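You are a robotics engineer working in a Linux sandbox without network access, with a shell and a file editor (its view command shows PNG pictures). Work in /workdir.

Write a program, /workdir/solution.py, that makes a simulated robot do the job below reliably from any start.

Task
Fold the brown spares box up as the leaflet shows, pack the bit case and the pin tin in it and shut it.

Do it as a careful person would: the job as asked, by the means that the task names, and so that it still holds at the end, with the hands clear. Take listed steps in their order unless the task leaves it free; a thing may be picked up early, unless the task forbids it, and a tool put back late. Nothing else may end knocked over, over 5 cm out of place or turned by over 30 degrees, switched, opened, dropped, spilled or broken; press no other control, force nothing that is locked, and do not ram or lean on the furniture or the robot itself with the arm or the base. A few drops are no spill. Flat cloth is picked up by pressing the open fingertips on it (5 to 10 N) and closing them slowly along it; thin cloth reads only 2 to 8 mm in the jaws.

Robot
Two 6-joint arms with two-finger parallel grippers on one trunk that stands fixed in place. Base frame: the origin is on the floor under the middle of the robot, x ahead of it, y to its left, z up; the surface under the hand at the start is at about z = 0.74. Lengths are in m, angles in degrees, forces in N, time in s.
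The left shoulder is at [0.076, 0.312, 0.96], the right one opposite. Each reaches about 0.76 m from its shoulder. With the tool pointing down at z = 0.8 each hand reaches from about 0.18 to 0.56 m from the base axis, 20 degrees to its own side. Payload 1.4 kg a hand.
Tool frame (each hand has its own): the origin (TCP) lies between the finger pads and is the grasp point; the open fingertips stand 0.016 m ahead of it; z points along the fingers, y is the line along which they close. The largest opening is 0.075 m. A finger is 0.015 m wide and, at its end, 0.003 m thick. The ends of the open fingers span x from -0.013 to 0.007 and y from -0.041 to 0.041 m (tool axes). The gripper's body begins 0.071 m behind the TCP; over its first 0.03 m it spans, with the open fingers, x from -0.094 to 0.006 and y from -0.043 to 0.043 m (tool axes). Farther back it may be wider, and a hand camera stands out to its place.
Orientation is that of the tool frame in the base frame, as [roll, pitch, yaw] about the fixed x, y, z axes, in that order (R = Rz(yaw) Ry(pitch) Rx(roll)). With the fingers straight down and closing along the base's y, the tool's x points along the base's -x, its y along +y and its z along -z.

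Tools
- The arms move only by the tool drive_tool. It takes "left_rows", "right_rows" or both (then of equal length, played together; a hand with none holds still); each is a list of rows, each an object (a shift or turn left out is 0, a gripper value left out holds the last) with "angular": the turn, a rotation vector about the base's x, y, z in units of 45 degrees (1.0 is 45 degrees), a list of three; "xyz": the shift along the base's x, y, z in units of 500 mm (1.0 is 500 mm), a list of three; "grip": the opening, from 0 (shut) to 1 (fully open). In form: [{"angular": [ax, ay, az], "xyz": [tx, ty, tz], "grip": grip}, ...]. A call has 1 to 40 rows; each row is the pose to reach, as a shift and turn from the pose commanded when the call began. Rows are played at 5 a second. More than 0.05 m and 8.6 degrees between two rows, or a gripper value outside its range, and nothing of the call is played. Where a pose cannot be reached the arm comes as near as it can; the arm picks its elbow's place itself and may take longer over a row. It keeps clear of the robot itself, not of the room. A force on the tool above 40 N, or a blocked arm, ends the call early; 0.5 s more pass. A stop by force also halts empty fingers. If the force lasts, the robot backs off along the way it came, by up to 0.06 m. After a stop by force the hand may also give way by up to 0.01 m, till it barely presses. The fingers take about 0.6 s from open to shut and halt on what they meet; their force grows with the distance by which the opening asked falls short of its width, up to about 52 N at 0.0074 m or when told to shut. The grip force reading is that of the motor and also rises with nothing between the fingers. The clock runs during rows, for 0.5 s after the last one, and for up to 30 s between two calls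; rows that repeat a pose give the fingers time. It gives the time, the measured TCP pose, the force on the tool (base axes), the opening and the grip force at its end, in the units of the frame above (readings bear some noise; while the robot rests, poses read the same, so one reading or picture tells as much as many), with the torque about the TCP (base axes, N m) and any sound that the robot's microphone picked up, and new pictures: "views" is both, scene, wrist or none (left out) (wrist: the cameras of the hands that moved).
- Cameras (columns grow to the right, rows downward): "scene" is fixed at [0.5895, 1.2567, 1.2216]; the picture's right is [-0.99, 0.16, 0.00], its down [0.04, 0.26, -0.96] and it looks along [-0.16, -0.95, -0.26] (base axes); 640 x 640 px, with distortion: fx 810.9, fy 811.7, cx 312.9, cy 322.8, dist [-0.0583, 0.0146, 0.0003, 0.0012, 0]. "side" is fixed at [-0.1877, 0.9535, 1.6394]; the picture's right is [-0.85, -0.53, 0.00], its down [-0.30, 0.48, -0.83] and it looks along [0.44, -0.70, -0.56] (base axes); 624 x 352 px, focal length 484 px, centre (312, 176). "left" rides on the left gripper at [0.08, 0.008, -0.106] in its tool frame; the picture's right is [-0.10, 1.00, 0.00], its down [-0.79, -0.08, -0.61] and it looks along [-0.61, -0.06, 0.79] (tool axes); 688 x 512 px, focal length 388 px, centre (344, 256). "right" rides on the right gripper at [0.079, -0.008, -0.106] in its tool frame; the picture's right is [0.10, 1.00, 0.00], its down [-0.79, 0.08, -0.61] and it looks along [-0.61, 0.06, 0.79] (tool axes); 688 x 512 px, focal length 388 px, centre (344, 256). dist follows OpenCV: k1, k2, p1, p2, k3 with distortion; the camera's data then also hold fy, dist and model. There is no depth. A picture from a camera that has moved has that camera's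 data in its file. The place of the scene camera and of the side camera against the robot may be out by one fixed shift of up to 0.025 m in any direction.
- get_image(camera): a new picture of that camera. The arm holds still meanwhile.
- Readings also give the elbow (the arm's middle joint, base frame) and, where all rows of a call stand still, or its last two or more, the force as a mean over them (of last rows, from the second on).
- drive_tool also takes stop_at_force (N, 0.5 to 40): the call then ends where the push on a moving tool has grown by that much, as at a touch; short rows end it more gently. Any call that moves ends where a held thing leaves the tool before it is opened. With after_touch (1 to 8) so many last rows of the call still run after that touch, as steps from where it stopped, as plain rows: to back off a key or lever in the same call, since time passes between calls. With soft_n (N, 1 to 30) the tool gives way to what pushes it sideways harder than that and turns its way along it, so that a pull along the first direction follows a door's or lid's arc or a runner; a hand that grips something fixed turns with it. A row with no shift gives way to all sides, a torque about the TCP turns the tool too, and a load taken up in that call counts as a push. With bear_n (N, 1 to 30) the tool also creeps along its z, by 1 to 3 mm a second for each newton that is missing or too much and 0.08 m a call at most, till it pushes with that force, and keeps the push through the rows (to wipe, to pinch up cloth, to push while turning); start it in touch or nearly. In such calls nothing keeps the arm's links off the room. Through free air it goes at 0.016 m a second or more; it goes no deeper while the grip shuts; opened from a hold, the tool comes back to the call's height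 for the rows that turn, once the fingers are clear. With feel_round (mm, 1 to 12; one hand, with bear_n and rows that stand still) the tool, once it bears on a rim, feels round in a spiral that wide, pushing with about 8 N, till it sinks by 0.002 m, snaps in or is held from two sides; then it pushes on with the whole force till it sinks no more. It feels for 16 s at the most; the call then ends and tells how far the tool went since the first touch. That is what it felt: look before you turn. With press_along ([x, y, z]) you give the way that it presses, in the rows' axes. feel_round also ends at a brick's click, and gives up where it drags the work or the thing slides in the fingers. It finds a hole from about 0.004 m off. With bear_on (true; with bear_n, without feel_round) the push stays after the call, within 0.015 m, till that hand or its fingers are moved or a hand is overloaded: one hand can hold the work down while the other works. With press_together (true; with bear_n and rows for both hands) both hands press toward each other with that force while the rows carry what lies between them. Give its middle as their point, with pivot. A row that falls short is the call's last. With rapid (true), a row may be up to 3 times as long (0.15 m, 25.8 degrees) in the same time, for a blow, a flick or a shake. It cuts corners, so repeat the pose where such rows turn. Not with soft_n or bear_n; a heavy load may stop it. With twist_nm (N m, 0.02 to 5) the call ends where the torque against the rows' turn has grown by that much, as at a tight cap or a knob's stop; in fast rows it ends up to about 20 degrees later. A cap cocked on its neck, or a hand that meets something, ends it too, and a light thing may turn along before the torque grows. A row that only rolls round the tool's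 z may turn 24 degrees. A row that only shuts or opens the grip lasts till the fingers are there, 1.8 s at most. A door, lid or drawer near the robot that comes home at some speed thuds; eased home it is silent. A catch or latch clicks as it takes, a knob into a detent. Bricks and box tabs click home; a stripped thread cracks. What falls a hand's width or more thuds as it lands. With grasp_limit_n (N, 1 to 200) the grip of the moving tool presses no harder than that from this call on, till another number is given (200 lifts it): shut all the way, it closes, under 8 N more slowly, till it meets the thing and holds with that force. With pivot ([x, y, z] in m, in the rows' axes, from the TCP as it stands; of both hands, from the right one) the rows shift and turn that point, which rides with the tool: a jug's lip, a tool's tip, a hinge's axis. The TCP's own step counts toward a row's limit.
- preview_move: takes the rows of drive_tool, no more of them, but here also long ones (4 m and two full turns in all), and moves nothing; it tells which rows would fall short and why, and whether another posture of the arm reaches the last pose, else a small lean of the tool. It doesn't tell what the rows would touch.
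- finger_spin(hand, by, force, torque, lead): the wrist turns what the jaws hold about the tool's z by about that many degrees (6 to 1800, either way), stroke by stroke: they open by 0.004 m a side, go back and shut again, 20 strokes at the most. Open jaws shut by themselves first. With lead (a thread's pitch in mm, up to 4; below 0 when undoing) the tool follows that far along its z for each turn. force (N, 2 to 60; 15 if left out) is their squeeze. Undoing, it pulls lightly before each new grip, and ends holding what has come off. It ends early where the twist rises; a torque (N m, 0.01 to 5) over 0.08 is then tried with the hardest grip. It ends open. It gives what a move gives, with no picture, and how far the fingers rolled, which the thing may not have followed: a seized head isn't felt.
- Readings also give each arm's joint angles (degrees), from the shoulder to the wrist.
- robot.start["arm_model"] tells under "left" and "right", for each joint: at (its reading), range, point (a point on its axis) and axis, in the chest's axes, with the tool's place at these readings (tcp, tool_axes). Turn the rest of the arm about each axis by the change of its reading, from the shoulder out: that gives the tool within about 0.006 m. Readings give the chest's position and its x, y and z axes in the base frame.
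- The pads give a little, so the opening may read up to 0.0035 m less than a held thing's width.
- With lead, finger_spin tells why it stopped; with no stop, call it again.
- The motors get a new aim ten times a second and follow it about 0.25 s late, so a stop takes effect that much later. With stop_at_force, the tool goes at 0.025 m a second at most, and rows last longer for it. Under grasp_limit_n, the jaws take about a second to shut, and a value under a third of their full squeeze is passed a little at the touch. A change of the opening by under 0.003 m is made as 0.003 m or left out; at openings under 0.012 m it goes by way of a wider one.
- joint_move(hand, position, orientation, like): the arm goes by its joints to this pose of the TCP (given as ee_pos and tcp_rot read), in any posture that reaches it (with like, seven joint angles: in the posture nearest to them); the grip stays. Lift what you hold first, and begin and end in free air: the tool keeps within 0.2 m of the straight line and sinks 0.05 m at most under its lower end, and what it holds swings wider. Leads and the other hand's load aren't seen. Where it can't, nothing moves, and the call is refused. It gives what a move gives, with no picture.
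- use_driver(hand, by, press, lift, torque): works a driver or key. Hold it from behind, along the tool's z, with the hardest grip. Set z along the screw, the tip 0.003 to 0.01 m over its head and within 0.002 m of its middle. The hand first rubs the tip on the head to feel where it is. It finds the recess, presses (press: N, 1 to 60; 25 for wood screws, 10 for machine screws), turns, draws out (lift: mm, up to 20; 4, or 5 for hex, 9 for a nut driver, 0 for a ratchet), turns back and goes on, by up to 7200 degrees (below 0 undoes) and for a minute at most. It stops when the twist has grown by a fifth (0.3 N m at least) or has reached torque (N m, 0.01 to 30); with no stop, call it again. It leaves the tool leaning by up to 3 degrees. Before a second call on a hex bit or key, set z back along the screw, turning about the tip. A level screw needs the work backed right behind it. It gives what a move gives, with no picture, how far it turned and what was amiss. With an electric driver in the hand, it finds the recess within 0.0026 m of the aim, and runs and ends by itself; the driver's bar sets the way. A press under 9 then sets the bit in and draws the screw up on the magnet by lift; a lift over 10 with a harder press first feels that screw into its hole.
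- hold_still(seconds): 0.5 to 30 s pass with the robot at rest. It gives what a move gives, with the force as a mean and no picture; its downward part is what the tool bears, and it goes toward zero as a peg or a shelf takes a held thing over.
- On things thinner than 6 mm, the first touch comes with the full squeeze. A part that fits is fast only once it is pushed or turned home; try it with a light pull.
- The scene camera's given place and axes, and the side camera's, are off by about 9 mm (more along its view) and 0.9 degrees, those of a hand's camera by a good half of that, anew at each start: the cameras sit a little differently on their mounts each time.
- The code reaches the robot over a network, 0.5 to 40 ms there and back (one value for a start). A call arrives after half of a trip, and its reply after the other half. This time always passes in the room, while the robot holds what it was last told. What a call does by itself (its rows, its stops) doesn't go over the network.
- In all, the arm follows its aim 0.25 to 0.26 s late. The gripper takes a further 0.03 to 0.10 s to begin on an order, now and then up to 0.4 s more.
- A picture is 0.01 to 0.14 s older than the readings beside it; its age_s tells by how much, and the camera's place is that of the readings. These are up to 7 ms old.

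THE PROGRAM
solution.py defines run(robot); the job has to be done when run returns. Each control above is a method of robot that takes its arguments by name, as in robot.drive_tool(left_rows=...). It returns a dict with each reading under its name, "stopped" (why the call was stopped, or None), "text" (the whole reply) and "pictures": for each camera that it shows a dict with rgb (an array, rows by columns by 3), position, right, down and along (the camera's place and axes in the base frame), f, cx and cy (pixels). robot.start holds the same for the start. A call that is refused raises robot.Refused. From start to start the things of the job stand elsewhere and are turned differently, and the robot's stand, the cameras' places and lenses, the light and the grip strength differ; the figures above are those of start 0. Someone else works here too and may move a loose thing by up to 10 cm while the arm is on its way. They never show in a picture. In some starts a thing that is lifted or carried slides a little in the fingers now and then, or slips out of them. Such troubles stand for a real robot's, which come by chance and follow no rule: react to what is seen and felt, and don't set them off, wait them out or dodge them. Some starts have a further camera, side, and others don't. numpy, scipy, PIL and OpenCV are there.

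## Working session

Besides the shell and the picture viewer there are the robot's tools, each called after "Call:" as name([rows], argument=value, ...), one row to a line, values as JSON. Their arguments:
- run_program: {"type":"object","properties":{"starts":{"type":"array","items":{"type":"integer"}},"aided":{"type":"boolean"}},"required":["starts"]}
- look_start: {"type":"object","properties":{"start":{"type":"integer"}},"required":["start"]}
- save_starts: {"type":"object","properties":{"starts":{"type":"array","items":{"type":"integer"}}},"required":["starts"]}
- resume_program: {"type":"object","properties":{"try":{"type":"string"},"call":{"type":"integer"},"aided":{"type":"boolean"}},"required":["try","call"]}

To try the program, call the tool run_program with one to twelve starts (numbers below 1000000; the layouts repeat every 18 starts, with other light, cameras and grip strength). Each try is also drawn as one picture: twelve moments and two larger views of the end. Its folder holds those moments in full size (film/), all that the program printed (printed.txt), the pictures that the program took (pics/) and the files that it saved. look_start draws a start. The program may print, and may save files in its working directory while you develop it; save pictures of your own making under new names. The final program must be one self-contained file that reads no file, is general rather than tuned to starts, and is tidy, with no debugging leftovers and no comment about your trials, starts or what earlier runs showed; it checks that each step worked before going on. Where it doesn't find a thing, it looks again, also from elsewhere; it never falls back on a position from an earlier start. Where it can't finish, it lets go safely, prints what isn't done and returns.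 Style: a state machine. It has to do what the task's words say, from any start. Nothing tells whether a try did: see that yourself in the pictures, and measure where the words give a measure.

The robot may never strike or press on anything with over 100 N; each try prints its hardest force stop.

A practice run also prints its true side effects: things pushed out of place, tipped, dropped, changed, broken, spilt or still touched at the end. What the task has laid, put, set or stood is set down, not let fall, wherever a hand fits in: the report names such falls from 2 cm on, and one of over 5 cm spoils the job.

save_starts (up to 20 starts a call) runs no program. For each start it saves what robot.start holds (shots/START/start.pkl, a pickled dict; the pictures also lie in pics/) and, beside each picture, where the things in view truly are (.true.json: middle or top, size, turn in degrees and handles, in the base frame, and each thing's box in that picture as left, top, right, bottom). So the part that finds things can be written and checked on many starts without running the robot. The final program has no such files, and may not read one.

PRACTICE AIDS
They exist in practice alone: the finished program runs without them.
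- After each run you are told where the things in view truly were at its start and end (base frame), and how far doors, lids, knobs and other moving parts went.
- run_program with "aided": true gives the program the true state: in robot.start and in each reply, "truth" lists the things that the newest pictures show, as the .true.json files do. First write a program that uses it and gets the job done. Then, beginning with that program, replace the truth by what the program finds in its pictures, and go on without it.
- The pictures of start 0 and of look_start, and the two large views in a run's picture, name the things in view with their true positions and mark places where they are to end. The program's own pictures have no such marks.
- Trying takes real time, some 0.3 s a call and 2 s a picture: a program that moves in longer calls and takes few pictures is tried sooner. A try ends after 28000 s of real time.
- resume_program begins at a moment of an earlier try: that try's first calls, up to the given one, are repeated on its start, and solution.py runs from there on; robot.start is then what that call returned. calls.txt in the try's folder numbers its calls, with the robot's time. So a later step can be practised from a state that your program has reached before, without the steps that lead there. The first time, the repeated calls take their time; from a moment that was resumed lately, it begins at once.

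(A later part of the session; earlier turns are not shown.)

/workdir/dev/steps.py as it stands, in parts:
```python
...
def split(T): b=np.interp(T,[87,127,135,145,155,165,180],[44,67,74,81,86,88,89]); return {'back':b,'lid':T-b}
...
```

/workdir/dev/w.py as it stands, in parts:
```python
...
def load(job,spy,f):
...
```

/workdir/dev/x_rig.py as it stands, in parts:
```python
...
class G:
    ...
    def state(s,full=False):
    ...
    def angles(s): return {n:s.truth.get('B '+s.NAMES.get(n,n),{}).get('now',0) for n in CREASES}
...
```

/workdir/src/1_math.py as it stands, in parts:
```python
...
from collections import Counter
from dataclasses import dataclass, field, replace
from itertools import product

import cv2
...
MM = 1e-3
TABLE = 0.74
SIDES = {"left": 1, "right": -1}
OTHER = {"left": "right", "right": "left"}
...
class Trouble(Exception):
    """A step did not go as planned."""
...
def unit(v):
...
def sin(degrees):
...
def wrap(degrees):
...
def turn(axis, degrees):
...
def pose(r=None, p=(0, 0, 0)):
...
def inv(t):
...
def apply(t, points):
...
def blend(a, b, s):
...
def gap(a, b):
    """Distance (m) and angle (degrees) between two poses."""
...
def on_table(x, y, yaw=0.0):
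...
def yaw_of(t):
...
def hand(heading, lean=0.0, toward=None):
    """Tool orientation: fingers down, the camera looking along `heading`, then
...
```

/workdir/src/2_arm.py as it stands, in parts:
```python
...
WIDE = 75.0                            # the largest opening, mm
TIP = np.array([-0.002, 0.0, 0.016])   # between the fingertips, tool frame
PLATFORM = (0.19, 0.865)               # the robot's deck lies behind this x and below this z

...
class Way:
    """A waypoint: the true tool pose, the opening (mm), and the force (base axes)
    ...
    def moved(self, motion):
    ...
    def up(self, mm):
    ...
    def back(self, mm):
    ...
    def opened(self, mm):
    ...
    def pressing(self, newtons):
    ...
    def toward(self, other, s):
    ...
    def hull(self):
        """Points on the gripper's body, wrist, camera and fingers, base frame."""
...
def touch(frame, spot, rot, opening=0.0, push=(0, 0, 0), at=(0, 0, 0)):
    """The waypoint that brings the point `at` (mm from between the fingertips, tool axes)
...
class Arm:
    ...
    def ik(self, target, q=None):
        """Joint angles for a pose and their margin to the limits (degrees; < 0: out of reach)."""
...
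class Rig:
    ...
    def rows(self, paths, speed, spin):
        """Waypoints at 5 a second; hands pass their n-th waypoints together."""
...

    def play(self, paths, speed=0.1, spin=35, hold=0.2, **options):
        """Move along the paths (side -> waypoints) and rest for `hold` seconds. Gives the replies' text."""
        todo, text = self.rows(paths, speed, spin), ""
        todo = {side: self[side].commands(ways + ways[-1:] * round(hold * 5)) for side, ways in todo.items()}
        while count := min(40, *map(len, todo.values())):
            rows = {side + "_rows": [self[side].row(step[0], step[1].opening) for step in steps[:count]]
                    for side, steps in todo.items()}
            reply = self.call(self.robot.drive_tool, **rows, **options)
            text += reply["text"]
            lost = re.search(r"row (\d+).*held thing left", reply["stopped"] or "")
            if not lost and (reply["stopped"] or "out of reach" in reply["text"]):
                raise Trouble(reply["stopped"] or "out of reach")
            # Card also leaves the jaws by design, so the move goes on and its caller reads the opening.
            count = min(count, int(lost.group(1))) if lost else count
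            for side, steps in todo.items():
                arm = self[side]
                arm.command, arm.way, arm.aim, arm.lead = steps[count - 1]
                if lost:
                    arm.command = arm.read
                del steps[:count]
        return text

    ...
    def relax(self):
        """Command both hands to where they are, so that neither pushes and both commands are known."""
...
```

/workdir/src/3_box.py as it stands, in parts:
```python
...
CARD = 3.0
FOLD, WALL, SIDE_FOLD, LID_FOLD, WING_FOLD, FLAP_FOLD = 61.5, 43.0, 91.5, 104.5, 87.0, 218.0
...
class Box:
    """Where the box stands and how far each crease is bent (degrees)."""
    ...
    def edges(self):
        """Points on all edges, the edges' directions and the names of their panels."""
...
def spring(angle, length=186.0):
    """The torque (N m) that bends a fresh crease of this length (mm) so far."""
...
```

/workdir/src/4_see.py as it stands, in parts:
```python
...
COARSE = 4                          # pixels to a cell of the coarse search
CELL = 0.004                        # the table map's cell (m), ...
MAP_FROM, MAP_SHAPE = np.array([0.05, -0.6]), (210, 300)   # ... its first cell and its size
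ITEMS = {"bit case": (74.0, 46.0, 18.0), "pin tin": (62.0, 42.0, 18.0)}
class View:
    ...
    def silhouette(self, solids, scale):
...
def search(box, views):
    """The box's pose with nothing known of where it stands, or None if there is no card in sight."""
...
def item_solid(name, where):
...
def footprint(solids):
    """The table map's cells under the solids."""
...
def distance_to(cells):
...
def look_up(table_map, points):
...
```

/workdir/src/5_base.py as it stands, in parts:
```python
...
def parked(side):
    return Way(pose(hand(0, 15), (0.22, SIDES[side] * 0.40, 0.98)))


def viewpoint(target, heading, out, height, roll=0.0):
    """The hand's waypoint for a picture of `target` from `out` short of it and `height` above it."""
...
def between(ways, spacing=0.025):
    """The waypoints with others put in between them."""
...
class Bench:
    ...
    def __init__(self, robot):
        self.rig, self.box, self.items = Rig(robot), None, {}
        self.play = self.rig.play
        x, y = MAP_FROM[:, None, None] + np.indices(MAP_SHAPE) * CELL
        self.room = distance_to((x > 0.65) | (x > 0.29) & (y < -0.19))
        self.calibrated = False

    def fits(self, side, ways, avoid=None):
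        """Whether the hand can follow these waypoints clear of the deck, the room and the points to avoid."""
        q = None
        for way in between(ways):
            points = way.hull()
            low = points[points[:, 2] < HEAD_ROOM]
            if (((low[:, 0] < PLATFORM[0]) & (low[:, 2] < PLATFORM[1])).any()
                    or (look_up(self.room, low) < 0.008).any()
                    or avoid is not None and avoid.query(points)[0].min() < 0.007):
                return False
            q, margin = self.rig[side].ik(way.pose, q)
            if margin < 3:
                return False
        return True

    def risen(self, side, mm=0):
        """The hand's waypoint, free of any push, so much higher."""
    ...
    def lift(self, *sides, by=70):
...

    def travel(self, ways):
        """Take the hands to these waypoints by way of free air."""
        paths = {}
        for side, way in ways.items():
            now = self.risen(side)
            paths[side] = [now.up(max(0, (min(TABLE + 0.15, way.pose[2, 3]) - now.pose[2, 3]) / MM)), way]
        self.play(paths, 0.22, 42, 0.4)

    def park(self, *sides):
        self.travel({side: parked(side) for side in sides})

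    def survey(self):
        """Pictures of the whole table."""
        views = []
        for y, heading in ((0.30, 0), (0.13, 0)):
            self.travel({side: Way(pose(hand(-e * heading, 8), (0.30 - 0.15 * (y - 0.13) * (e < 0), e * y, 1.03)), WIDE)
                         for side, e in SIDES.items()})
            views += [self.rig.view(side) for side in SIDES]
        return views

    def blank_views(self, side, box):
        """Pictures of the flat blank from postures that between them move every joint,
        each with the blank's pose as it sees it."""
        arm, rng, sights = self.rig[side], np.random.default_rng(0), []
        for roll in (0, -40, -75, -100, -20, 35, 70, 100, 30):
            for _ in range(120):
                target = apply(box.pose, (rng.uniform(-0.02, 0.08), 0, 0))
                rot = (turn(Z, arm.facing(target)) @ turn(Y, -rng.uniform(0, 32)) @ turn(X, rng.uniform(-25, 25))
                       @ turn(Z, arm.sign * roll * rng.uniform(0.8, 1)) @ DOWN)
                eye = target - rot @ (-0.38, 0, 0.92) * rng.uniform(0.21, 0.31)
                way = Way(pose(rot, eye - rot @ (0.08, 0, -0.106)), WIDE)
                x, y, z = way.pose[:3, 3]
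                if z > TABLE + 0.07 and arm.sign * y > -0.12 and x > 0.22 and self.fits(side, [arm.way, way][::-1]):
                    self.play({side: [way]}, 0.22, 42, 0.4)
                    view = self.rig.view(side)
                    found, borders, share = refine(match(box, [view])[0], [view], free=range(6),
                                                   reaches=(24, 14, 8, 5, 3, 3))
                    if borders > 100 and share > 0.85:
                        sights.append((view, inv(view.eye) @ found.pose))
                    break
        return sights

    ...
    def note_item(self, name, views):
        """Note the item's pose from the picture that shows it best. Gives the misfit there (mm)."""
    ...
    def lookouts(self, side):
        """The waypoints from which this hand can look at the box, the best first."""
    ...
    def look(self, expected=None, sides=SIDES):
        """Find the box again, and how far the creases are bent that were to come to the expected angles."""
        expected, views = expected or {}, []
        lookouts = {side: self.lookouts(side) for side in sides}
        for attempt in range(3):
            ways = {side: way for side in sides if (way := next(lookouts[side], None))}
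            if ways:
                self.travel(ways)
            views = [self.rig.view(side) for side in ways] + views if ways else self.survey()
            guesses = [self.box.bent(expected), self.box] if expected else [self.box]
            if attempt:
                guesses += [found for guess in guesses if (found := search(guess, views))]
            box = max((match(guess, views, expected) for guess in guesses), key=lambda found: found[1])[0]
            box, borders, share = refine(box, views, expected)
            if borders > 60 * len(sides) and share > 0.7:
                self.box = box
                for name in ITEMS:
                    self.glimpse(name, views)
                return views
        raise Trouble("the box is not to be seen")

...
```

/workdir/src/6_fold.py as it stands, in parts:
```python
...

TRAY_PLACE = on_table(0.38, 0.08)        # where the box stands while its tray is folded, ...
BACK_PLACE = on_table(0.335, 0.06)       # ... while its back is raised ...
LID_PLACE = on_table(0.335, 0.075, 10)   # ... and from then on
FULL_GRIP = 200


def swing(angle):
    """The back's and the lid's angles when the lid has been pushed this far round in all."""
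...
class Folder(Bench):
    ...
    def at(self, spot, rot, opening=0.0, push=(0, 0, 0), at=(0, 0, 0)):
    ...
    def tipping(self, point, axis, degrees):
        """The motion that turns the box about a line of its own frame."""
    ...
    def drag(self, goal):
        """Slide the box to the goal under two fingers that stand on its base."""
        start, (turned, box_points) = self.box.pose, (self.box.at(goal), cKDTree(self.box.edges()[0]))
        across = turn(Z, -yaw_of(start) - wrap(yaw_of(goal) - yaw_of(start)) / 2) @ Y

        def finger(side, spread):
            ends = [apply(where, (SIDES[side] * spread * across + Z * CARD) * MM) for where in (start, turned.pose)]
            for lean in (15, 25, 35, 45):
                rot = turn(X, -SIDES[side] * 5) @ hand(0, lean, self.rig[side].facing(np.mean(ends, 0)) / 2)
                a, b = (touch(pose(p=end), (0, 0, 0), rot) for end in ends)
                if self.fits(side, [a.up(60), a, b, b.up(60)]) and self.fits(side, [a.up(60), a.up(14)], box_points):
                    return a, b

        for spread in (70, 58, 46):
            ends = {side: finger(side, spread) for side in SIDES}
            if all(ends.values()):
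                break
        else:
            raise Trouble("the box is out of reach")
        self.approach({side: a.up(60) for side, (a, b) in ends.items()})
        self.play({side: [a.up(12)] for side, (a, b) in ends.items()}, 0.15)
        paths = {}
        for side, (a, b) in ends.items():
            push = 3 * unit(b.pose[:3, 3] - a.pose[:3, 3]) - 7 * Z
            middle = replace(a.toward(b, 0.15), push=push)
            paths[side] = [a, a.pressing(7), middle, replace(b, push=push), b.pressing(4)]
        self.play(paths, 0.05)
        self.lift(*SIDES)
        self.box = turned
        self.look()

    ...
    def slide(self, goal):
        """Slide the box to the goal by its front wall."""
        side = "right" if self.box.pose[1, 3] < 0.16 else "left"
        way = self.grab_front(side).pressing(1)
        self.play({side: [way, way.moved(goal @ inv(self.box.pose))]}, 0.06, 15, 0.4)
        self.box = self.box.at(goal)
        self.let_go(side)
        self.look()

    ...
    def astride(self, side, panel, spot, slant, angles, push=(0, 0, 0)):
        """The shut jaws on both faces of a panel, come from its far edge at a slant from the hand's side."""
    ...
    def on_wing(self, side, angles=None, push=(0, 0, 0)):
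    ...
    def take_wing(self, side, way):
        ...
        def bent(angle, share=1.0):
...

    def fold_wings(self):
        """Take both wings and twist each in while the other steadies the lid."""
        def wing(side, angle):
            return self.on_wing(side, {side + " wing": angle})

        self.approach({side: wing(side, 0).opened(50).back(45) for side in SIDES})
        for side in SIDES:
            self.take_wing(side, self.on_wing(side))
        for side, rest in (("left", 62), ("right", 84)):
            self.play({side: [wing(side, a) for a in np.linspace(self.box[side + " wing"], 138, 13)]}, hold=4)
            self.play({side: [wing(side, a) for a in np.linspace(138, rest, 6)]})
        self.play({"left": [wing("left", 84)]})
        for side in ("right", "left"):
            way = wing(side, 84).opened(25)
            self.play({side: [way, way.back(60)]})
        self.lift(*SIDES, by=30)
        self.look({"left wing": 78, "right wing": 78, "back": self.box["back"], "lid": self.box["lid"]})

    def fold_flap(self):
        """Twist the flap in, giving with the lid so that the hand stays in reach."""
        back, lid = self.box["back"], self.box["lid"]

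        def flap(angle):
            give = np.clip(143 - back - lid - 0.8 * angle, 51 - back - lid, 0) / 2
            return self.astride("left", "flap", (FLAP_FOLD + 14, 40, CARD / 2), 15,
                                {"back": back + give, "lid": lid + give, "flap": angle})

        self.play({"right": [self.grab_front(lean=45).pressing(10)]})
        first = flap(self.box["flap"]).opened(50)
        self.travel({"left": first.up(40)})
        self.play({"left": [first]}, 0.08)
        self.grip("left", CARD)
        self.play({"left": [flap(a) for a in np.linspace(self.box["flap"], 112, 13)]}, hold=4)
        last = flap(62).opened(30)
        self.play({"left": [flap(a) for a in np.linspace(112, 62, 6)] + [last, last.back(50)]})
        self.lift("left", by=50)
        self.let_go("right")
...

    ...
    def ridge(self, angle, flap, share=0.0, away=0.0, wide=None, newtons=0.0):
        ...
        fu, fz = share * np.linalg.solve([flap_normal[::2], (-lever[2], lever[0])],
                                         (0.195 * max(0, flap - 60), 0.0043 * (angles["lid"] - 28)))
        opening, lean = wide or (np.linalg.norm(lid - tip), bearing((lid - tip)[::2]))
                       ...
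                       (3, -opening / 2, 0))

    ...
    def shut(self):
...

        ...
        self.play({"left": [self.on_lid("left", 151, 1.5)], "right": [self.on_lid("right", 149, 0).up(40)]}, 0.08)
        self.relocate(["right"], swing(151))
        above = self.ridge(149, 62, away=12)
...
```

```bash
cd /workdir; python3 - <<'EOF'
import re
s=open('src/6_fold.py').read()
# the machine does the looking after each action
s=re.sub(r'\n        self\.look\((\{[^\n]*\})?\)(?=\n\n)','',s)
s=s.replace('self.relocate(["right"], swing(151))','self.look(swing(151), ["right"])')
s=s.replace('0.0043 * (angles["lid"] - 28))','spring(angles["lid"], 2 * WING_FOLD))')
s=s.replace('''TRAY_PLACE = on_table(0.38, 0.08)        # where the box stands while its tray is folded, ...
BACK_PLACE = on_table(0.335, 0.06)       # ... while its back is raised ...
LID_PLACE = on_table(0.335, 0.075, 10)   # ... and from then on
FULL_GRIP = 200


''','')
s=s.replace('''        start, (turned, box_points) = self.box.pose, (self.box.at(goal), cKDTree(self.box.edges()[0]))
''','''        start, box_points = self.box.pose, self.obstacles()
''').replace('(start, turned.pose)','(start, goal)').replace('self.box = turned','self.box = self.box.at(goal)')
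open('src/6_fold.py','w').write(s)

s=open('src/2_arm.py').read()
s=s.replace('''TIP = np''','''FULL_GRIP = 200                        # lifts the limit on the grip's force
TIP = np''')
s=s.replace('def play(self, paths, speed=0.1, spin=35, hold=0.2, **options):','def play(self, paths, speed=0.1, spin=35, hold=0.2, carrying=False, **options):')
s=s.replace('lost = re.search(','lost = not carrying and re.search(')
open('src/2_arm.py','w').write(s)

s=open('src/5_base.py').read()
s=s.replace('(0.22, SIDES[side] * 0.40, 0.98)))','(0.23, SIDES[side] * 0.33, 1.0)), WIDE)')
s=s.replace('self.play({side: [way]}, 0.22, 42, 0.4)','self.play({side: [way]}, 0.2, hold=0.4)')
s=s.replace('''        self.calibrated = False
''','''        self.calibrated = self.latched = False

    def obstacles(self, but=None):
        """Points on the box and on the items, except the one named."""
        points = [self.box.edges()[0]] if self.box else [np.zeros((1, 3))]
        for name, where in self.items.items():
            if name != but:
                grid = product(np.linspace(-0.5, 0.5, 8), np.linspace(-0.5, 0.5, 6), (0.5, 1))
                points.append(apply(where, np.array(list(grid)) * ITEMS[name] * MM))
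        return cKDTree(np.vstack(points))
''')
s=s.replace('''            if (((low[:, 0] < PLATFORM[0]) & (low[:, 2] < PLATFORM[1])).any()
''','''            if (((low[:, 0] < PLATFORM[0]) & (low[:, 2] < PLATFORM[1]) | (low[:, 2] < TABLE - 0.002)).any()
''')
a=s.index('    def travel(self, ways):'); b=s.index('    def park(self')
s=s[:a]+'''    def route(self, side, goal):
        """Waypoints to the goal through free air: straight if that is clear, else over the top."""
        def overhead(way):
            foot, facing = self.rig[side].points[0, :2], self.rig[side].facing(way.pose[:3, 3])
            spot = foot + unit(way.pose[:2, 3] - foot) * min(np.linalg.norm(way.pose[:2, 3] - foot), 0.44)
            return Way(pose(hand(facing, 15), (*spot, 1.02)), way.opening)

        now, avoid = self.risen(side), self.obstacles()
        start = now.up(max(0, min(TABLE + 0.15, goal.pose[2, 3]) - now.pose[2, 3]) / MM)
        for via in ([], [overhead(goal)], [overhead(start)]):
            if self.fits(side, between([start, *via, goal])[1:-1] or [goal], avoid):
                return [start, *via, goal]
        return [start, overhead(start), overhead(goal), goal]

    def travel(self, ways):
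        self.play({side: self.route(side, way) for side, way in ways.items()}, 0.2, hold=0.4)

    def approach(self, ways):
        """Travel to waypoints over the box, and see that it has not been moved meanwhile."""
        self.travel(ways)
        view = self.rig.view(next(iter(ways)))
        inside = cv2.erode(view.silhouette(self.box.solids(), 1 / COARSE), np.ones((9, 9), np.uint8)) > 0
        if (view.votes[inside] < -0.5).sum() > 30 + 0.02 * inside.sum():
            raise Trouble("the box is not where it was")

'''+s[b:]
s=s.replace('''        for y, heading in ((0.30, 0), (0.13, 0)):
            self.travel({side: Way(pose(hand(-e * heading, 8), (0.30 - 0.15 * (y - 0.13) * (e < 0), e * y, 1.03)), WIDE)
                         for side, e in SIDES.items()})
''','''        for x, y in ((0.27, 0.30), (0.30, 0.13)):
            self.travel({side: Way(pose(hand(0, 8), (x, e * y, 1.04)), WIDE) for side, e in SIDES.items()})
''')
s=s.replace('''        for side in SIDES:
            self.park(OTHER[side])
''','''        for side in ("right", "left"):
            self.park(OTHER[side])
''')
s=s.replace('''            if ways:
                self.travel(ways)
            views = [self.rig.view(side) for side in ways] + views if ways else self.survey()
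''','''            if ways:
                self.travel(ways)
                views += [self.rig.view(side) for side in ways]
            if attempt == 2 and len(sides) == 2:
                views += self.survey()
''')
open('src/5_base.py','w').write(s)
EOF
cat > src/7_pack.py <<'EOF'
# ---------------------------------------------------------------- packing

SLOTS = {"bit case": -35, "pin tin": 37}                  # v of each item's place in the box
HOMES = {"left": (0.35, 0.34), "right": (0.35, -0.18)}    # where each hand has things best in reach
HOVER, LOW, HIGH = 70, 14, 53                             # heights of looking, carrying and passing the walls, mm


def raised(where, mm):
    return pose(p=Z * mm * MM) @ where


def holding(where, lean):
    """The open jaws across an item."""
    return touch(where, (0, 0, 3.5 + 7 * sin(lean)), hand(0, lean), WIDE - 3)


class Packer(Bench):
    """The moves that fetch the items, park them and put them in the box. A plan is
    the hand to use, its waypoints from hovering over the item on, and the skill to use them."""

    def packed(self, name):
        if name not in self.items:
            return False
        u, v, _ = apply(inv(self.box.pose), item_solid(name, self.items[name])).T / MM
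        v = v * np.sign(SLOTS[name])
        return self.latched and -54 < u.min() and u.max() < 58 and -8 < v.min() and v.max() < 81

    def in_the_way(self, name, zone):
        return name in self.items and (footprint([item_solid(name, self.items[name])]) & zone).any()

    def hands_for(self, name):
        return sorted(SIDES, key=lambda side: np.linalg.norm(self.items[name][:2, 3] - self.rig[side].points[0, :2]))

    def clear(self, name, poses, height):
        """Whether the item can pass through these poses at this height (mm)."""
        solids = self.box.solids() + [item_solid(other, self.items[other]) for other in self.items if other != name]
        blocked = footprint([solid for solid in solids if solid[:, 2].max() > TABLE + (height - 4) * MM])
        blocked = (distance_to(blocked) < 0.008) | (self.room < 0.008)
        blocked &= distance_to(footprint([item_solid(name, poses[0])])) > 0.008
        swept = [item_solid(name, blend(a, b, s)) for a, b in zip(poses, poses[1:]) for s in np.linspace(0, 1, 12)]
        return not (footprint(swept) & blocked).any()

    def grips(self, side, name, leans):
        """The item's poses and the leans in which this hand can take it."""
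        avoid = self.obstacles(name)
        for lean, flip in product(leans, (0, 180)):
            where = self.items[name] @ pose(turn(Z, flip))
            way = holding(where, lean)
            if self.fits(side, [way.up(HOVER), way], avoid):
                yield where, lean

    def plan_packing(self, name):
        for side in self.hands_for(name):
            slot, over, beside = (self.box.pose @ pose(p=np.array(spot) * MM) for spot in
                                  ((0, SLOTS[name], CARD), (-15, SLOTS[name], HIGH), (-20, SIDES[side] * 160, 0)))
            for where, lean in self.grips(side, name, (15, 22, 29)):
                if np.abs(apply(inv(self.box.pose), where[:3, 3])[:2]).max() < SIDE_FOLD * MM:
                    route = [raised(where, HIGH)]
                else:
                    height = LOW if self.clear(name, [where, beside], LOW) else HIGH
                    route = [raised(where, height), raised(beside, height), raised(beside, HIGH)]
                ways = [holding(stop, lean) for stop in (*route, over, raised(slot, 32), slot)]
                narrow = [way.opened(ITEMS[name][1]) for way in ways]
                if self.fits(side, narrow[:-2], self.obstacles(name)) and self.fits(side, narrow[-3:]):
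                    return side, [holding(where, lean).up(HOVER), holding(where, lean), *ways], self.carry
        return self.plan_parking(name, footprint([]))

    def plan_parking(self, name, zone):
        """Take the item as near to a hand's home as can be, outside the zone: carried, or else towed."""
        avoid, start = self.obstacles(name), self.items[name]
        others = [item_solid(other, self.items[other]) for other in self.items if other != name]
        space = np.min([distance_to(footprint(self.box.solids() + others)), distance_to(zone) + 0.02, self.room], 0)
        for side in self.hands_for(name):
            spots = np.array(list(product(np.arange(0.23, 0.58, 0.02), np.arange(-0.45, 0.55, 0.02))))
            spots = spots[(look_up(space, spots) > 0.065) & (SIDES[side] * (spots[:, 1] - self.box.pose[1, 3]) > 0)]
            spots = sorted(spots, key=lambda spot: np.linalg.norm(spot - HOMES[side]))
            for where, lean in self.grips(side, name, (15, 27, 38)):
                for spot, turned in product(spots[:25], (0, 40, -40, 80, -80)):
                    end = on_table(*spot, self.rig[side].facing(spot) + turned)
                    ways = [holding(where, lean).up(HOVER)] + [holding(stop, lean) for stop in
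                                                               (where, raised(where, LOW), raised(end, LOW), end)]
                    if (self.fits(side, [holding(end, 15).up(HOVER), holding(end, 15)], avoid)
                            and self.clear(name, [where, end], LOW) and self.fits(side, ways[2:], avoid)):
                        return side, ways, self.carry
            ends = (on_table(*spot, yaw_of(start)) for spot in spots if np.linalg.norm(spot - start[:2, 3]) > 0.03)
            for end in islice((end for end in ends if self.clear(name, [start, end], 0)), 15):
                facing = self.rig[side].facing(start[:3, 3])
                for lean, turned, aside in product((20, 32, 42), (0, 60, -60), (0, 35, -35)):
                    rot = hand(facing + turned, lean, facing + aside)
                    a, b = (touch(pose(p=stop[:3, 3]), (0, 0, ITEMS[name][2] + 2), rot) for stop in (start, end))
                    ways = [a.up(HOVER).opened(WIDE), a.up(12), a, b, b.up(HOVER).opened(WIDE)]
                    if self.fits(side, [a]) and self.fits(side, ways, avoid):
                        return side, ways, self.tow
        raise Trouble(f"no way to take the {name}")

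    def sight(self, name, side):
        """Note the item from where the hand is, or forget it if it isn't there."""
        if self.note_item(name, [self.rig.view(side)]) > 16:
            self.items.pop(name)
            raise Trouble(f"the {name} is not where it was")

    def move(self, name, plan):
        """Hover over the item until a picture from there bears the plan out, and follow that."""
        side, ways, _ = plan()
        for _ in range(4):
            hover = ways[0]
            self.park(OTHER[side])
            self.travel({side: hover})
            self.sight(name, side)
            side, ways, skill = plan()
            distance, angle = gap(hover.pose, ways[0].pose)
            if distance < 0.012 and angle < 12:
                skill(name, side, ways)
                return self.sight(name, side)
        raise Trouble(f"no steady view of the {name}")

    def carry(self, name, side, ways):
        width, arm = ITEMS[name][1], self.rig[side]
        self.play({side: ways[:2]}, 0.12)
        self.play({side: [ways[1].opened(width - 16)]}, hold=0.8, grasp_limit_n=30)
        held = arm.opening
        try:
            for way in ways[2:]:
                if abs(arm.opening - width) > 6:
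                    raise Trouble(f"the {name} is not in the jaws")
                self.play({side: [way.opened(width - 16)]}, 0.1 if way is ways[-1] else 0.14, carrying=True)
        except Trouble:
            self.items.pop(name)
            if arm.opening > width - 6:
                self.set_down(side)
            raise
        loose = ways[-1].opened(held + 10)
        self.play({side: [loose, loose, loose.up(25), loose.up(HOVER).opened(held + 20)]}, grasp_limit_n=FULL_GRIP)

    def set_down(self, side):
        """Lower what the hand holds until it rests on something."""
        self.rig.relax()
        way = self.rig[side].way
        way = way.opened(way.opening - 16).up(min(0, (TABLE + 0.021 - way.pose[2, 3]) / MM))
        self.play({side: [way]}, 0.03, carrying=True, stop_at_force=8)

    def tow(self, name, side, ways):
        hover, near, a, b, away = ways
        push = 3 * unit(b.pose[:3, 3] - a.pose[:3, 3]) - 7 * Z
        self.play({side: [hover, near]}, 0.12)
        self.play({side: [a, a.pressing(7), replace(a.toward(b, 0.1), push=push), replace(b, push=push), b]}, 0.06)
        self.play({side: [b.up(15), away]}, 0.12)

    def find(self, name):
        """Look for an item: over the whole table, then from close by at each part of it."""
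        if self.note_item(name, self.survey()) < 30:
            return
        for side, spot in product(SIDES, product((0.3, 0.58), (0.12, 0.36))):
            target = np.array(spot) * (1, SIDES[side])
            way = viewpoint(target, self.rig[side].facing(target), 0.5 * target[0] - 0.05, 0.36)
            if self.fits(side, [way], self.obstacles()):
                self.park(OTHER[side])
                self.travel({side: way})
                if self.note_item(name, [self.rig.view(side)]) < 30:
                    return


EOF
cat > src/8_job.py <<'EOF'
# ---------------------------------------------------------------- the state machine

TRAY_PLACE = on_table(0.38, 0.08)        # where the box stands while its tray is folded, ...
LID_PLACE = on_table(0.335, 0.075, 10)   # ... and from then on
WORK_ROOM = np.array([(-150, 245, 0), (200, 245, 0), (200, -170, 0), (-150, -170, 0)]) * MM   # for the hands


@dataclass
class State:
    """A step of the job: whether it is done, how to do it, and the angles it is to leave."""
    name: str
    done: bool
    action: Callable
    angles: dict = field(default_factory=dict)
    tries: int = 4


def stages(where, goal):
    """The poses by way of which the box goes to the goal: a long turn is made there, in parts."""
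    turned = wrap(yaw_of(goal) - yaw_of(where))
    if abs(turned) < 50:
        return [goal]
    parts = int(abs(turned) / 55) + 1
    return [on_table(*goal[:2, 3], yaw_of(where) + turned * i / parts)
            for i in range(int(gap(where, goal)[0] < 0.025), parts + 1)]


class Job(Folder, Packer):

    def swept(self, poses):
        """The table map's cells that the box needs to pass through these poses."""
        return distance_to(footprint([solid for a, b in zip(poses, poses[1:]) for s in np.linspace(0, 1, 12)
                                      for solid in self.box.at(blend(a, b, s)).solids()])) < 0.012

    def placing(self, folding):
        """The states that bring the box to its place and keep the items out of its and the hands' way."""
        goal = LID_PLACE if self.latched else TRAY_PLACE
        distance, angle = gap(self.box.pose, goal)
        placed = distance < (0.014 if folding else 0.03) and angle < (4 if folding else 9)
        poses = [self.box.pose] + ([self.box.pose] if placed else stages(self.box.pose, goal))
        room = footprint([apply(goal, WORK_ROOM)] * folding)
        for name in ITEMS:
            yield State(f"move the {name} out of the way",
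                        self.packed(name) or not self.in_the_way(name, self.swept(poses[:2]) | room & placed),
                        partial(self.move, name, partial(self.plan_parking, name, self.swept(poses) | room)), tries=8)
        yield State("put the box in place", placed, partial(self.slide if self.latched else self.drag, poses[1]),
                    tries=14)

    def states(self):
        """All states in the leaflet's order."""
        yield State("find the blank", self.calibrated, self.calibrate, tries=3)
        if not self.calibrated:
            return
        box, lid = self.box, {name: self.box[name] for name in ("back", "lid")}
        shut = box["back"] + box["lid"] > 170
        if not shut:
            for name in ITEMS:
                yield State(f"find the {name}", name in self.items, partial(self.find, name), tries=8)
            yield from self.placing(box["flap"] < 45)
        if not self.latched:
            for side in SIDES:
                name = side + " side"
                yield State(f"lift the {name}", box[name] > 9, partial(self.lift_side, side), {name: 18}, 7)
                yield State(f"fold the {name} up", box[name] > 55, partial(self.fold_side, side), {name: 77})
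            for side in SIDES:
                ends = [end for end in ("back", "front") if box[f"{side} {end} ear"] < 65]
                yield State(f"fold the {side} ears in", not ends and box[side + " side"] > 69,
                            partial(self.fold_ears, side, ends),
                            {side + " side": 78, side + " front ear": 86, side + " back ear": 86})
            yield State("fold the front up", box["front"] > 30, self.raise_front, {"front": 45})
        yield State("roll the front over until its tabs click", self.latched, self.roll_front,
                    {"front": 88, "top": 85, "inner": 95, "left side": 88, "right side": 88})
        yield State("fold the back up", box["back"] > 32, self.raise_back, {"back": 44, "lid": 1})
        yield State("crease the lid", box["lid"] > 20, self.crease_lid, {**lid, "lid": 31})
        yield State("fold the wings in", min(box["left wing"], box["right wing"]) > 60, self.fold_wings,
                    {**lid, "left wing": 78, "right wing": 78})
        yield State("fold the flap in", box["flap"] > 45, self.fold_flap, {**lid, "flap": 61})
        for name in ITEMS:
            yield State(f"pack the {name}", shut or self.packed(name),
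                        partial(self.move, name, partial(self.plan_packing, name)), tries=8)
        yield State("shut the lid", shut, self.shut, {**swing(180), "flap": 87})

    def back_off(self):
        """Stop pushing, let go and draw both hands away."""
        self.rig.relax()
        ways = {side: self.rig[side].way.opened(min(WIDE, self.rig[side].opening + 14)) for side in SIDES}
        self.play({side: [way, way.back(30), way.back(30).up(40)] for side, way in ways.items()
                   if way.pose[2, 3] < TABLE + 0.22} or {"left": [ways["left"]]}, 0.08, grasp_limit_n=FULL_GRIP)

    def attempt(self, action, *arguments):
        """Run an action. Gives whether it went through; if not, the hands are left free."""
        try:
            action(*arguments)
            return True
        except Trouble as trouble:
            print("  trouble:", trouble)
        for _ in range(2):
            with suppress(Trouble):
                self.back_off()
                break
        return False

    def run(self):
        tries = Counter()
        while state := next((state for state in self.states() if not state.done), None):
            tries[state.name] += 1
            if tries[state.name] > state.tries:
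                break
            print(state.name)
            self.attempt(state.action)
            if self.calibrated and not any(self.attempt(self.look, state.angles) for _ in range(2)):
                break
        self.attempt(self.park, *SIDES)
        undone = [state.name for state in self.states() if not state.done]
        print("Not done: " + "; ".join(undone) if undone else "The box is folded, packed and shut.")


def run(robot):
    Job(robot).run()
EOF
python3 - <<'EOF'
s=open('/workdir/src/1_math.py').read()
s=s.replace('''from dataclasses import dataclass, field, replace
from itertools import product
''','''from contextlib import suppress
from dataclasses import dataclass, field, replace
from functools import partial
from itertools import islice, product
from typing import Callable
''')
open('/workdir/src/1_math.py','w').write(s)
EOF
cat > dev/dry2.py <<'EOF'
# kinematic dry run of the whole machine on a saved start
import sys,glob,json,pickle,time
exec(''.join(open(f).read() for f in sorted(glob.glob('/workdir/src/[1-9]_*.py'))))
np.set_printoptions(linewidth=200,suppress=True,precision=1)
def truth(s):
    T={}
    for f in glob.glob(f'/workdir/shots/{s}/pics/*.true.json'):
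        for t in json.load(open(f))['things']: T[t['name']]=t
    return T
class R: pass
def dry(s,verbose=True,shift=None):
    r=R(); r.start=pickle.load(open(f'/workdir/shots/{s}/start.pkl','rb')); J=Job(r); T=truth(s)
    b=T['brown spares box']; J.box=Box(on_table(*b['centre'][:2],b['yaw']+90)); J.calibrated=True
    for n in ITEMS: J.items[n]=on_table(*T[n]['centre'][:2],T[n]['yaw']) if n in T else on_table(.45,.4)
    e=T.get('box leaflet',dict(centre=(.6,-.55),yaw=-90)); E=on_table(*e['centre'][:2],e['yaw']+90)
    x,y=MAP_FROM[:,None,None]+np.indices(MAP_SHAPE)*CELL
    J.room=distance_to(footprint([apply(E,np.array(list(product((-.1,.3),(-.21,.21),(0,)))))])|(x>max(.65,max(w[0,3] for w in J.items.values())+.06)))
    easel=cKDTree(apply(E,np.array([(-.1+.58*z+d,y,z) for z in np.arange(0,.27,.01) for y in np.arange(-.21,.211,.01) for d in (0,.03,.06)])))
    for h in SIDES: J.rig[h].way=parked(h); J.rig[h].aim=J.rig[h].ik(parked(h).pose)[0]
    st={}; zone=[]; clock=[0]
    def low(k,v):
        if v<st.get(k,(9e9,))[0]: st[k]=(v,st['n'])
    def play(paths,speed=.1,spin=35,hold=.2,**k):
        st['n']=st.get('n',0)+1; rows=J.rig.rows(paths,speed,spin); n=len(next(iter(rows.values()))); clock[0]+=n/5+hold+.5
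        for i in range(n):
            for h in paths:
                A=J.rig[h]; w=rows[h][i]; q,m=A.ik(w.pose,A.aim); A.way=w; A.aim=q if m>-60 else A.aim; low(h[0]+'m',m)
            if i%2 and i<n-1: continue
            P={h:J.rig[h].way.hull() for h in SIDES}
            low('gap',cKDTree(P['left']).query(P['right'])[0].min()*1e3)
            for h in paths:
                p=P[h]; low('easel',easel.query(p)[0].min()*1e3); lo=p[p[:,2]<PLATFORM[1]]
                if len(lo): low('deck',(lo[:,0].min()-PLATFORM[0])*1e3)
                low('z',(p[:124,2].min()-TABLE)*1e3); low('wall',(0.65-p[:,0].max())*1e3)
                if st.get('fold'): zone.append(apply(inv(J.box.pose),p[p[:,2]<TABLE+.026]))
                if st.get('travel'): low('air',st['travel'].query(p)[0].min()*1e3)
        return 'click'
    J.play=J.rig.play=play
    def travel(ways):
        rt={h:J.route(h,w) for h,w in ways.items()}; st['vias']=st.get('vias',0)+sum(len(x)-2 for x in rt.values())
        play({h:x[:1] for h,x in rt.items()},.2,hold=-.5); st['n']-=1; st['travel']=J.obstacles(); play({h:x[1:] for h,x in rt.items()},.2); st['travel']=None
    J.travel=J.approach=travel
    def look(exp=None,sides=SIDES):
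        J.box=J.box.bent(exp or {}); travel({h:next(J.lookouts(h)) for h in sides})
    J.look=look; J.sight=lambda *a:0
    J.grip=lambda h,*a:play({h:[J.rig[h].way.opened(0)]},hold=.6)
    def carry(name,h,ways):
        play({h:ways[:2]+[w.opened(45) for w in ways[2:]]+[ways[-1].up(70)]}); J.items[name]=ways[-1].pose@inv(ways[1].pose)@J.items[name]; J.items[name][2,3]=TABLE; st['did']='carry %s %s %.0f'%(h,J.items[name][:2,3]*1000,yaw_of(J.items[name]))
    def tow(name,h,ways):
        play({h:ways}); J.items[name]=ways[3].pose@inv(ways[2].pose)@J.items[name]; st['did']='tow %s %s'%(h,J.items[name][:2,3]*1000)
    J.carry,J.tow=carry,tow
    for h in SIDES: J.rig[h].opening=69
    tries=Counter()
    while state:=next((x for x in J.states() if not x.done),None):
        tries[state.name]+=1; st.clear(); t0=time.time(); st['fold']=not state.name.startswith(('move','pack','put','shut'))
        if tries[state.name]>4: print('STUCK',state.name); break
        try: state.action(); look(state.angles)
        except Trouble as t: print(s,state.name,'TROUBLE',t); break
        if shift is not None and state.name.startswith('put'): J.box=J.box.at(J.box.pose@shift)
        bad=min(st.get('lm',(99,))[0],st.get('rm',(99,))[0])<1 or st['gap'][0]<15 or st['easel'][0]<15 or st.get('deck',(9,))[0]<0 or st.get('air',(9,))[0]<6
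        if verbose or bad or 'did' in st: print(s,'!!'*int(bad),state.name[:24],st.get('did',''),' '.join('%s=%.0f#%d'%(k,*v) for k,v in sorted(st.items()) if isinstance(v,tuple) and v[0]<{'lm':12,'rm':12}.get(k,30)),'vias',st['vias'],'t%.0f cpu%.1f'%(clock[0],time.time()-t0))
    return np.vstack(zone)*1e3
if __name__=='__main__':
    for s in sys.argv[2:]:
        z=dry(int(s),sys.argv[1]=='v')
        if sys.argv[1]=='v': print(cv2.approxPolyDP(cv2.convexHull(z[:,:2].astype('f4')),6,True)[:,0].round().tolist())
EOF
python3 dev/dry2.py v 1
```

```text
1  move the pin tin out of  carry left [350. 370.] 14  vias 0 t14 cpu0.3
1  put the box in place   vias 0 t28 cpu0.2
1  lift the left side   vias 0 t48 cpu0.2
1  fold the left side up   vias 0 t72 cpu0.2
1 !! lift the right side  rm=1#7 vias 0 t91 cpu0.2
1  fold the right side up   vias 0 t116 cpu0.2
1  fold the left ears in  deck=19#10 vias 0 t166 cpu0.3
1  fold the right ears in  deck=19#10 vias 0 t217 cpu0.3
1  fold the front up  deck=6#2 lm=3#14 z=26#12 vias 0 t254 cpu0.2
1 !! roll the front over unti  air=29#6 deck=-13#7 gap=26#18 vias 0 t294 cpu0.3
1  put the box in place   vias 0 t306 cpu0.1
1  fold the back up  deck=6#8 vias 0 t338 cpu0.3
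1 !! crease the lid  air=25#14 deck=-9#4 vias 0 t365 cpu0.2
1 !! fold the wings in  air=15#1 gap=27#10 rm=-90#10 vias 0 t410 cpu0.3
1 !! fold the flap in  air=6#5 gap=22#8 lm=-9#5 vias 0 t441 cpu0.2
1  pack the bit case tow right [ 350. -190.]  vias 0 t455 cpu0.3
1  pack the bit case carry right [341.1  40.5] -170 deck=29#3 vias 0 t471 cpu0.3
1  pack the pin tin carry left [350. 330.] 6  vias 0 t485 cpu0.5
1  pack the pin tin carry left [350. 330.] 6 deck=30#3 vias 0 t499 cpu0.5
1  pack the pin tin carry left [350. 330.] 6 deck=30#3 vias 0 t512 cpu0.5
1  pack the pin tin carry left [350. 330.] 6 deck=30#3 vias 0 t525 cpu0.5
STUCK pack the pin tin
[[204.0, 217.0], [175.0, 224.0], [-101.0, 203.0], [-123.0, 79.0], [-101.0, -111.0], [-89.0, -145.0], [9.0, -174.0], [96.0, -130.0], [204.0, 182.0]]
```

```bash
cd /workdir; python3 - <<'EOF'
import pickle,numpy as np
for f in ('018_start1/state50','026_start1/state121','045_start1/state145','054_start1/state216','060_start1/state238'):
    B=pickle.load(open(f'runs/{f}.pkl','rb'))['B']; print(f,B[:2,3].round(3),np.degrees(np.arctan2(B[1,0],B[0,0])).round(1))
S=pickle.load(open('shots/1/start.pkl','rb')); print(S['arm_model']['right']['range'])
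EOF
cat > /tmp/a.py <<'EOF'
exec(open('/workdir/dev/dry2.py').read().split("if __name__")[0])
r=R(); r.start=pickle.load(open('/workdir/shots/1/start.pkl','rb')); J=Job(r)
J.box=Box(LID_PLACE).bent({'back':44,'lid':31})
def m(h,w):
    A=J.rig[h]; best=max((A.ik(w.pose,q0) for q0 in (None,[-A.sign*.6,1.2,1.5,.5,1.57,0],[-A.sign*.6,1.5,1.5,0,1.,1.],[-A.sign*.6,1.5,1.5,0,2.,-1.])),key=lambda x:x[1]); return '%3.0f'%best[1]
for P in ((.335,.075,10),(.335,.06,10),(.335,.06,0),(.32,.06,5),(.32,.075,10),(.335,.04,5)):
  J.box=J.box.at(on_table(*P)); print(P)
  for t in (0,13,20):
    M=J.tipping((-63,0,0),Y,-t)
    print('  tilt',t,*[h[0]+' '+' '.join(m(h,J.on_wing(h,{h+' wing':a}).moved(M)) for a in (0,30,60,90,115,138)) for h in SIDES],'flap',*[m('left',J.astride('left','flap',(232,40,1.5),s,{'flap':0}).moved(M).up(z)) for s in (15,30) for z in (0,40)])
EOF
python3 /tmp/a.py
```

```text
018_start1/state50 [0.377 0.044] 0.0
026_start1/state121 [0.377 0.044] 0.0
045_start1/state145 [0.382 0.043] -3.0
054_start1/state216 [0.333 0.076] 10.0
060_start1/state238 [0.333 0.076] 10.0
[[-148.0, 173.0], [-88.0, 118.0], [0.0, 0.0], [2.0, 175.0], [-88.0, 88.0], [2.0, 178.0], [-118.0, 118.0]]
(0.335, 0.075, 10)
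  tilt 0 l  33  54  47  53  47  21 r  15  55  68  58  34 -90 flap   3  -9  16   7
  tilt 13 l  44  40  32  40  47  19 r  39  60  59  63  49  13 flap  20  11  32  23
  tilt 20 l  45  32  25  33  40  12 r  47  57  49  57  43  19 flap  27  18  38  29
(0.335, 0.06, 10)
  tilt 0 l  35  55  47  55  45  18 r  15  55  68  60  37  -8 flap   2 -10  17   8
  tilt 13 l  44  40  33  42  46  17 r  38  59  57  63  49  17 flap  20  10  33  24
  tilt 20 l  46  32  26  36  40   9 r  46  55  47  54  43  23 flap  27  17  39  30
(0.335, 0.06, 0)
  tilt 0 l  21  52  55  58  50  24 r  36  59  67  58  31 -11 flap -13 -90   5  -6
  tilt 13 l  35  49  38  42  50  30 r  47  56  52  58  41   6 flap  15   6  25  16
  tilt 20 l  36  40  30  34  44  25 r  50  47  44  51  40   8 flap  24  15  34  25
(0.32, 0.06, 5)
  tilt 0 l  30  54  47  53  48  22 r  30  57  68  60  35  -2 flap   1 -10  15   5
  tilt 13 l  42  41  33  39  47  22 r  45  57  51  60  46  12 flap  20  10  31  22
  tilt 20 l  43  33  25  33  41  14 r  48  48  43  53  41  13 flap  27  17  38  29
(0.32, 0.075, 10)
  tilt 0 l  34  52  43  50  47  22 r  21  56  69  59  35 -90 flap   6  -4  19  10
  tilt 13 l  44  36  29  37  47  17 r  42  61  56  62  48  13 flap  22  12  33  24
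  tilt 20 l  45  29  23  31  40   9 r  47  54  47  55  42  18 flap  28  19  39  30
(0.335, 0.04, 5)
  tilt 0 l  31  55  52  59  45  17 r  24  56  68  61  38   3 flap  -7 -90  12   2
  tilt 13 l  44  44  37  45  47  21 r  44  59  51  59  48  16 flap  17   7  30  21
  tilt 20 l  46  36  30  38  41  14 r  47  49  42  51  42  18 flap  25  16  38  29
```

```bash
cd /workdir; python3 - <<'EOF'
s=open('src/6_fold.py').read()
a=s.index('    def fold_wings(self):'); b=s.index('    def fold_flap(self):')
s=s[:a]+'''    def fold_wings(self):
        """Take both wings, tilt the box by them into reach, and twist each in while the other steadies the lid."""
        def wing(side, angle):
            return self.on_wing(side, {side + " wing": angle}).moved(tilt)

        tilt = self.tipping((-63, 0, 0), Y, min(0, self.box["back"] + self.box["lid"] - 90))
        self.approach({side: self.on_wing(side).opened(50).back(45) for side in SIDES})
        for side in SIDES:
            self.take_wing(side, self.on_wing(side))
        self.play({side: [self.on_wing(side).moved(tilt)] for side in SIDES}, 0.06)
        for side, rest in (("left", 62), ("right", 84)):
            self.play({side: [wing(side, a) for a in np.linspace(self.box[side + " wing"], 138, 13)]}, hold=4)
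            self.play({side: [wing(side, a) for a in np.linspace(138, rest, 6)]})
        self.play({side: [wing(side, 84), wing(side, 84).moved(inv(tilt))] for side in SIDES}, 0.06)
        for side in ("right", "left"):
            way = self.risen(side).opened(25)
            self.play({side: [way, way.back(60)]})
        self.lift(*SIDES, by=30)

'''+s[b:]
s=s.replace('(FLAP_FOLD + 14, 40, CARD / 2), 15,','(FLAP_FOLD + 14, 40, CARD / 2), 28,').replace('"left": first.up(40)}','"left": first.back(40)}')
open('src/6_fold.py','w').write(s)
s=open('src/7_pack.py').read()
s=s.replace('(15, 22, 29)','(15, 7, 22, 29)')
open('src/7_pack.py','w').write(s)
s=open('src/8_job.py').read()
s=s.replace('on_table(0.38, 0.08)','on_table(0.38, 0.06)')
s=s.replace('''WORK_ROOM = np.array([(-150, 245, 0), (200, 245, 0), (200, -170, 0), (-150, -170, 0)]) * MM   # for the hands
''','''WORK_ROOM = np.array([(0.2, 0.29), (0.5, 0.355), (0.56, 0.27), (0.48, -0.085), (0.39, -0.13), (0.26, -0.1)])   # for the hands
''').replace('footprint([apply(goal, WORK_ROOM)] * folding)','footprint([WORK_ROOM] * folding)')
open('src/8_job.py','w').write(s)
s=open('src/2_arm.py').read()
s=s.replace('PLATFORM = (0.19, 0.865)','PLATFORM = (0.19, 0.855)')
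open('src/2_arm.py','w').write(s)
EOF
python3 dev/dry2.py v 12
```

```text
12 put the box in place TROUBLE the box is out of reachTraceback (most recent call last):
  File "/workdir/dev/dry2.py", line 65, in <module>
    z=dry(int(s),sys.argv[1]=='v')
  File "/workdir/dev/dry2.py", line 62, in dry
    return np.vstack(zone)*1e3
           ~~~~~~~~~^^^^^^
    return _nx.concatenate(arrs, 0, dtype=dtype, casting=casting)
           ~~~~~~~~~~~~~~~^^^^^^^^^^^^^^^^^^^^^^^^^^^^^^^^^^^^^^^
ValueError: need at least one array to concatenate
```

```bash
cd /workdir; python3 - <<'EOF'
s=open('src/6_fold.py').read()
a=s.index('        start, box_points = self.box.pose'); b=s.index('        self.approach({side: a.up(60)')
s=s[:a]+'''        start, avoid = self.box.pose, self.obstacles()
        midway = turn(Z, -yaw_of(blend(start, goal, 0.5)))

        def finger(side, ahead, spread):
            spots = [apply(where, midway @ (ahead, SIDES[side] * spread, CARD) * MM) for where in (start, goal)]
            for lean in (15, 5, 25, 35, 45):
                rot = turn(X, -SIDES[side] * 5) @ hand(0, lean, self.rig[side].facing(np.mean(spots, 0)) / 2)
                a, b = (touch(pose(p=spot), (0, 0, 0), rot) for spot in spots)
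                if self.fits(side, [a.up(60), a, b, b.up(60)]) and self.fits(side, [a.up(60), a.up(14)], avoid):
                    return a, b

        for spread, ahead in product((70, 55), (0, 35, -35)):
            ends = {side: finger(side, ahead, spread) for side in SIDES}
            if all(ends.values()):
                break
        else:
            raise Trouble("the box is out of reach")
'''+s[b:]
open('src/6_fold.py','w').write(s)
EOF
sed -i 's/return np.vstack(zone)\*1e3/return np.vstack(zone+[np.zeros((1,3))])*1e3/' dev/dry2.py; python3 dev/dry2.py v 12
```

```text
12  put the box in place  deck=9#3 vias 1 t15 cpu0.4
12  move the pin tin out of  carry left [350. 370.] 14 rm=12#4 vias 4 t36 cpu0.4
12  lift the left side  easel=25#7 vias 0 t56 cpu0.2
12  fold the left side up   vias 0 t80 cpu0.2
12  lift the right side  rm=5#7 vias 0 t100 cpu0.2
12 !! fold the right side up  easel=11#3 vias 0 t124 cpu0.2
12  fold the left ears in   vias 0 t174 cpu0.3
12  fold the right ears in  easel=16#8 vias 0 t225 cpu0.3
12  fold the front up  deck=6#2 lm=6#14 z=26#12 vias 0 t262 cpu0.3
12 !! roll the front over unti  air=29#6 deck=-8#7 gap=26#18 vias 0 t302 cpu0.3
12  put the box in place   vias 0 t314 cpu0.1
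12  fold the back up  deck=17#8 vias 0 t346 cpu0.3
12 !! crease the lid  air=25#14 deck=-2#4 vias 0 t374 cpu0.2
12 !! fold the wings in  air=18#1 easel=6#5 gap=27#11 rm=1#1 vias 4 t428 cpu0.4
12  fold the flap in  air=26#5 lm=4#8 vias 1 t462 cpu0.2
12 !! pack the bit case carry right [ 350. -130.] -150 deck=14#3 easel=10#3 vias 0 t478 cpu0.4
12  pack the bit case carry right [341.1  40.5] -170 deck=29#3 easel=22#3 vias 0 t493 cpu0.3
12  pack the pin tin carry left [350. 330.] 6  vias 4 t510 cpu0.6
12  pack the pin tin carry left [350. 330.] 6 deck=30#3 vias 4 t527 cpu0.6
12  pack the pin tin carry left [350. 330.] 6 deck=30#3 vias 4 t543 cpu0.7
12  pack the pin tin carry left [350. 330.] 6 deck=30#3 vias 4 t560 cpu0.6
STUCK pack the pin tin
[[204.0, 217.0], [175.0, 224.0], [-101.0, 203.0], [-123.0, 79.0], [-101.0, -111.0], [-89.0, -145.0], [9.0, -174.0], [96.0, -130.0], [204.0, 182.0]]
```

```bash
cd /workdir; cat > /tmp/a.py <<'EOF'
exec(open('/workdir/dev/dry2.py').read().split("if __name__")[0])
r=R(); r.start=pickle.load(open('/workdir/shots/1/start.pkl','rb')); J=Job(r); J.room=J.room*0+1
J.box=Box(LID_PLACE).bent({'back':44,'lid':31,'flap':61,'left wing':78,'right wing':78,'front':88,'top':85,'inner':95,'left side':88,'right side':88,**{f'{h} {e} ear':86 for h in SIDES for e in('front','back')}})
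def m(h,w): return '%3.0f'%J.rig[h].ik(w.pose)[1]
for lean in (0,7,15,22):
  o=[]
  for spot in ((0,37,3),(0,37,35),(-15,37,53),(-20,160,53),(-20,160,14),(0,160,14)):
    w=holding(J.box.pose@pose(p=np.array(spot)*MM),lean).opened(42); p=w.hull(); lo=p[p[:,2]<PLATFORM[1]]
    o.append('m%s d%.0f b%.0f |'%(m('left',w),(lo[:,0].min()-.19)*1e3,J.obstacles().query(p)[0].min()*1e3))
  print(lean,*o)
J.box=J.box.bent({'left wing':0,'right wing':0})
for P in ((.335,.075,10),(.335,.095,10),(.335,.095,14),(.32,.095,12)):
  J.box=J.box.at(on_table(*P)); M=J.tipping((-63,0,0),Y,-15)
  print(P,[m('right',J.on_wing('right').moved(pose(p=-J.box.pose[:3,1]*d*MM))) for d in (0,28,40)],m('right',J.on_wing('right').back(35)),m('right',J.on_wing('right',{'right wing':138}).moved(M)))
for y in (.06,.08):
  J.box=Box(on_table(.38,y)); e=-1
  def pinch(tilt, span,k):
    rot = turn(X, e * tilt) @ hand(0, k * max(0, tilt - 10) - 1)
    return J.at((0, e * 66, CARD), rot, 0, (0, 0, -22), (3, -e * span / 2, 0))
  print(y,[(m('right',pinch(23,55,k)),m('right',pinch(23,75,k)),m('right',pinch(23,75,k).up(7)),m('right',pinch(10,75,k).up(47))) for k in (.6,.9)])
EOF
python3 /tmp/a.py
```

```text
0 m 55 d40 b13 | m 48 d123 b9 | m 46 d109 b20 | m 45 d83 b29 | m 42 d82 b22 | m 47 d102 b21 |
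7 m 58 d28 b14 | m 55 d114 b15 | m 52 d104 b31 | m 38 d77 b41 | m 35 d-13 b28 | m 40 d7 b21 |
15 m 51 d16 b15 | m 52 d104 b26 | m 51 d97 b33 | m 31 d71 b43 | m 28 d-25 b29 | m 32 d-5 b26 |
22 m 45 d-3 b14 | m 47 d8 b26 | m 46 d86 b33 | m 25 d60 b43 | m 21 d-44 b28 | m 25 d-25 b28 |
(0.335, 0.075, 10) [' 15', ' 12', ' 11']   5  15
(0.335, 0.095, 10) [' 15', ' 13', ' 12']   4   9
(0.335, 0.095, 14) ['-90', '-90', '-90'] -90  14
(0.32, 0.095, 12) [' 16', ' 13', ' 12']   6  12
0.06 [(' 17', ' 19', ' 18', ' 20'), (' 23', ' 25', ' 23', ' 20')]
0.08 [(' 12', ' 14', ' 13', ' 17'), (' 18', ' 20', ' 19', ' 17')]
```

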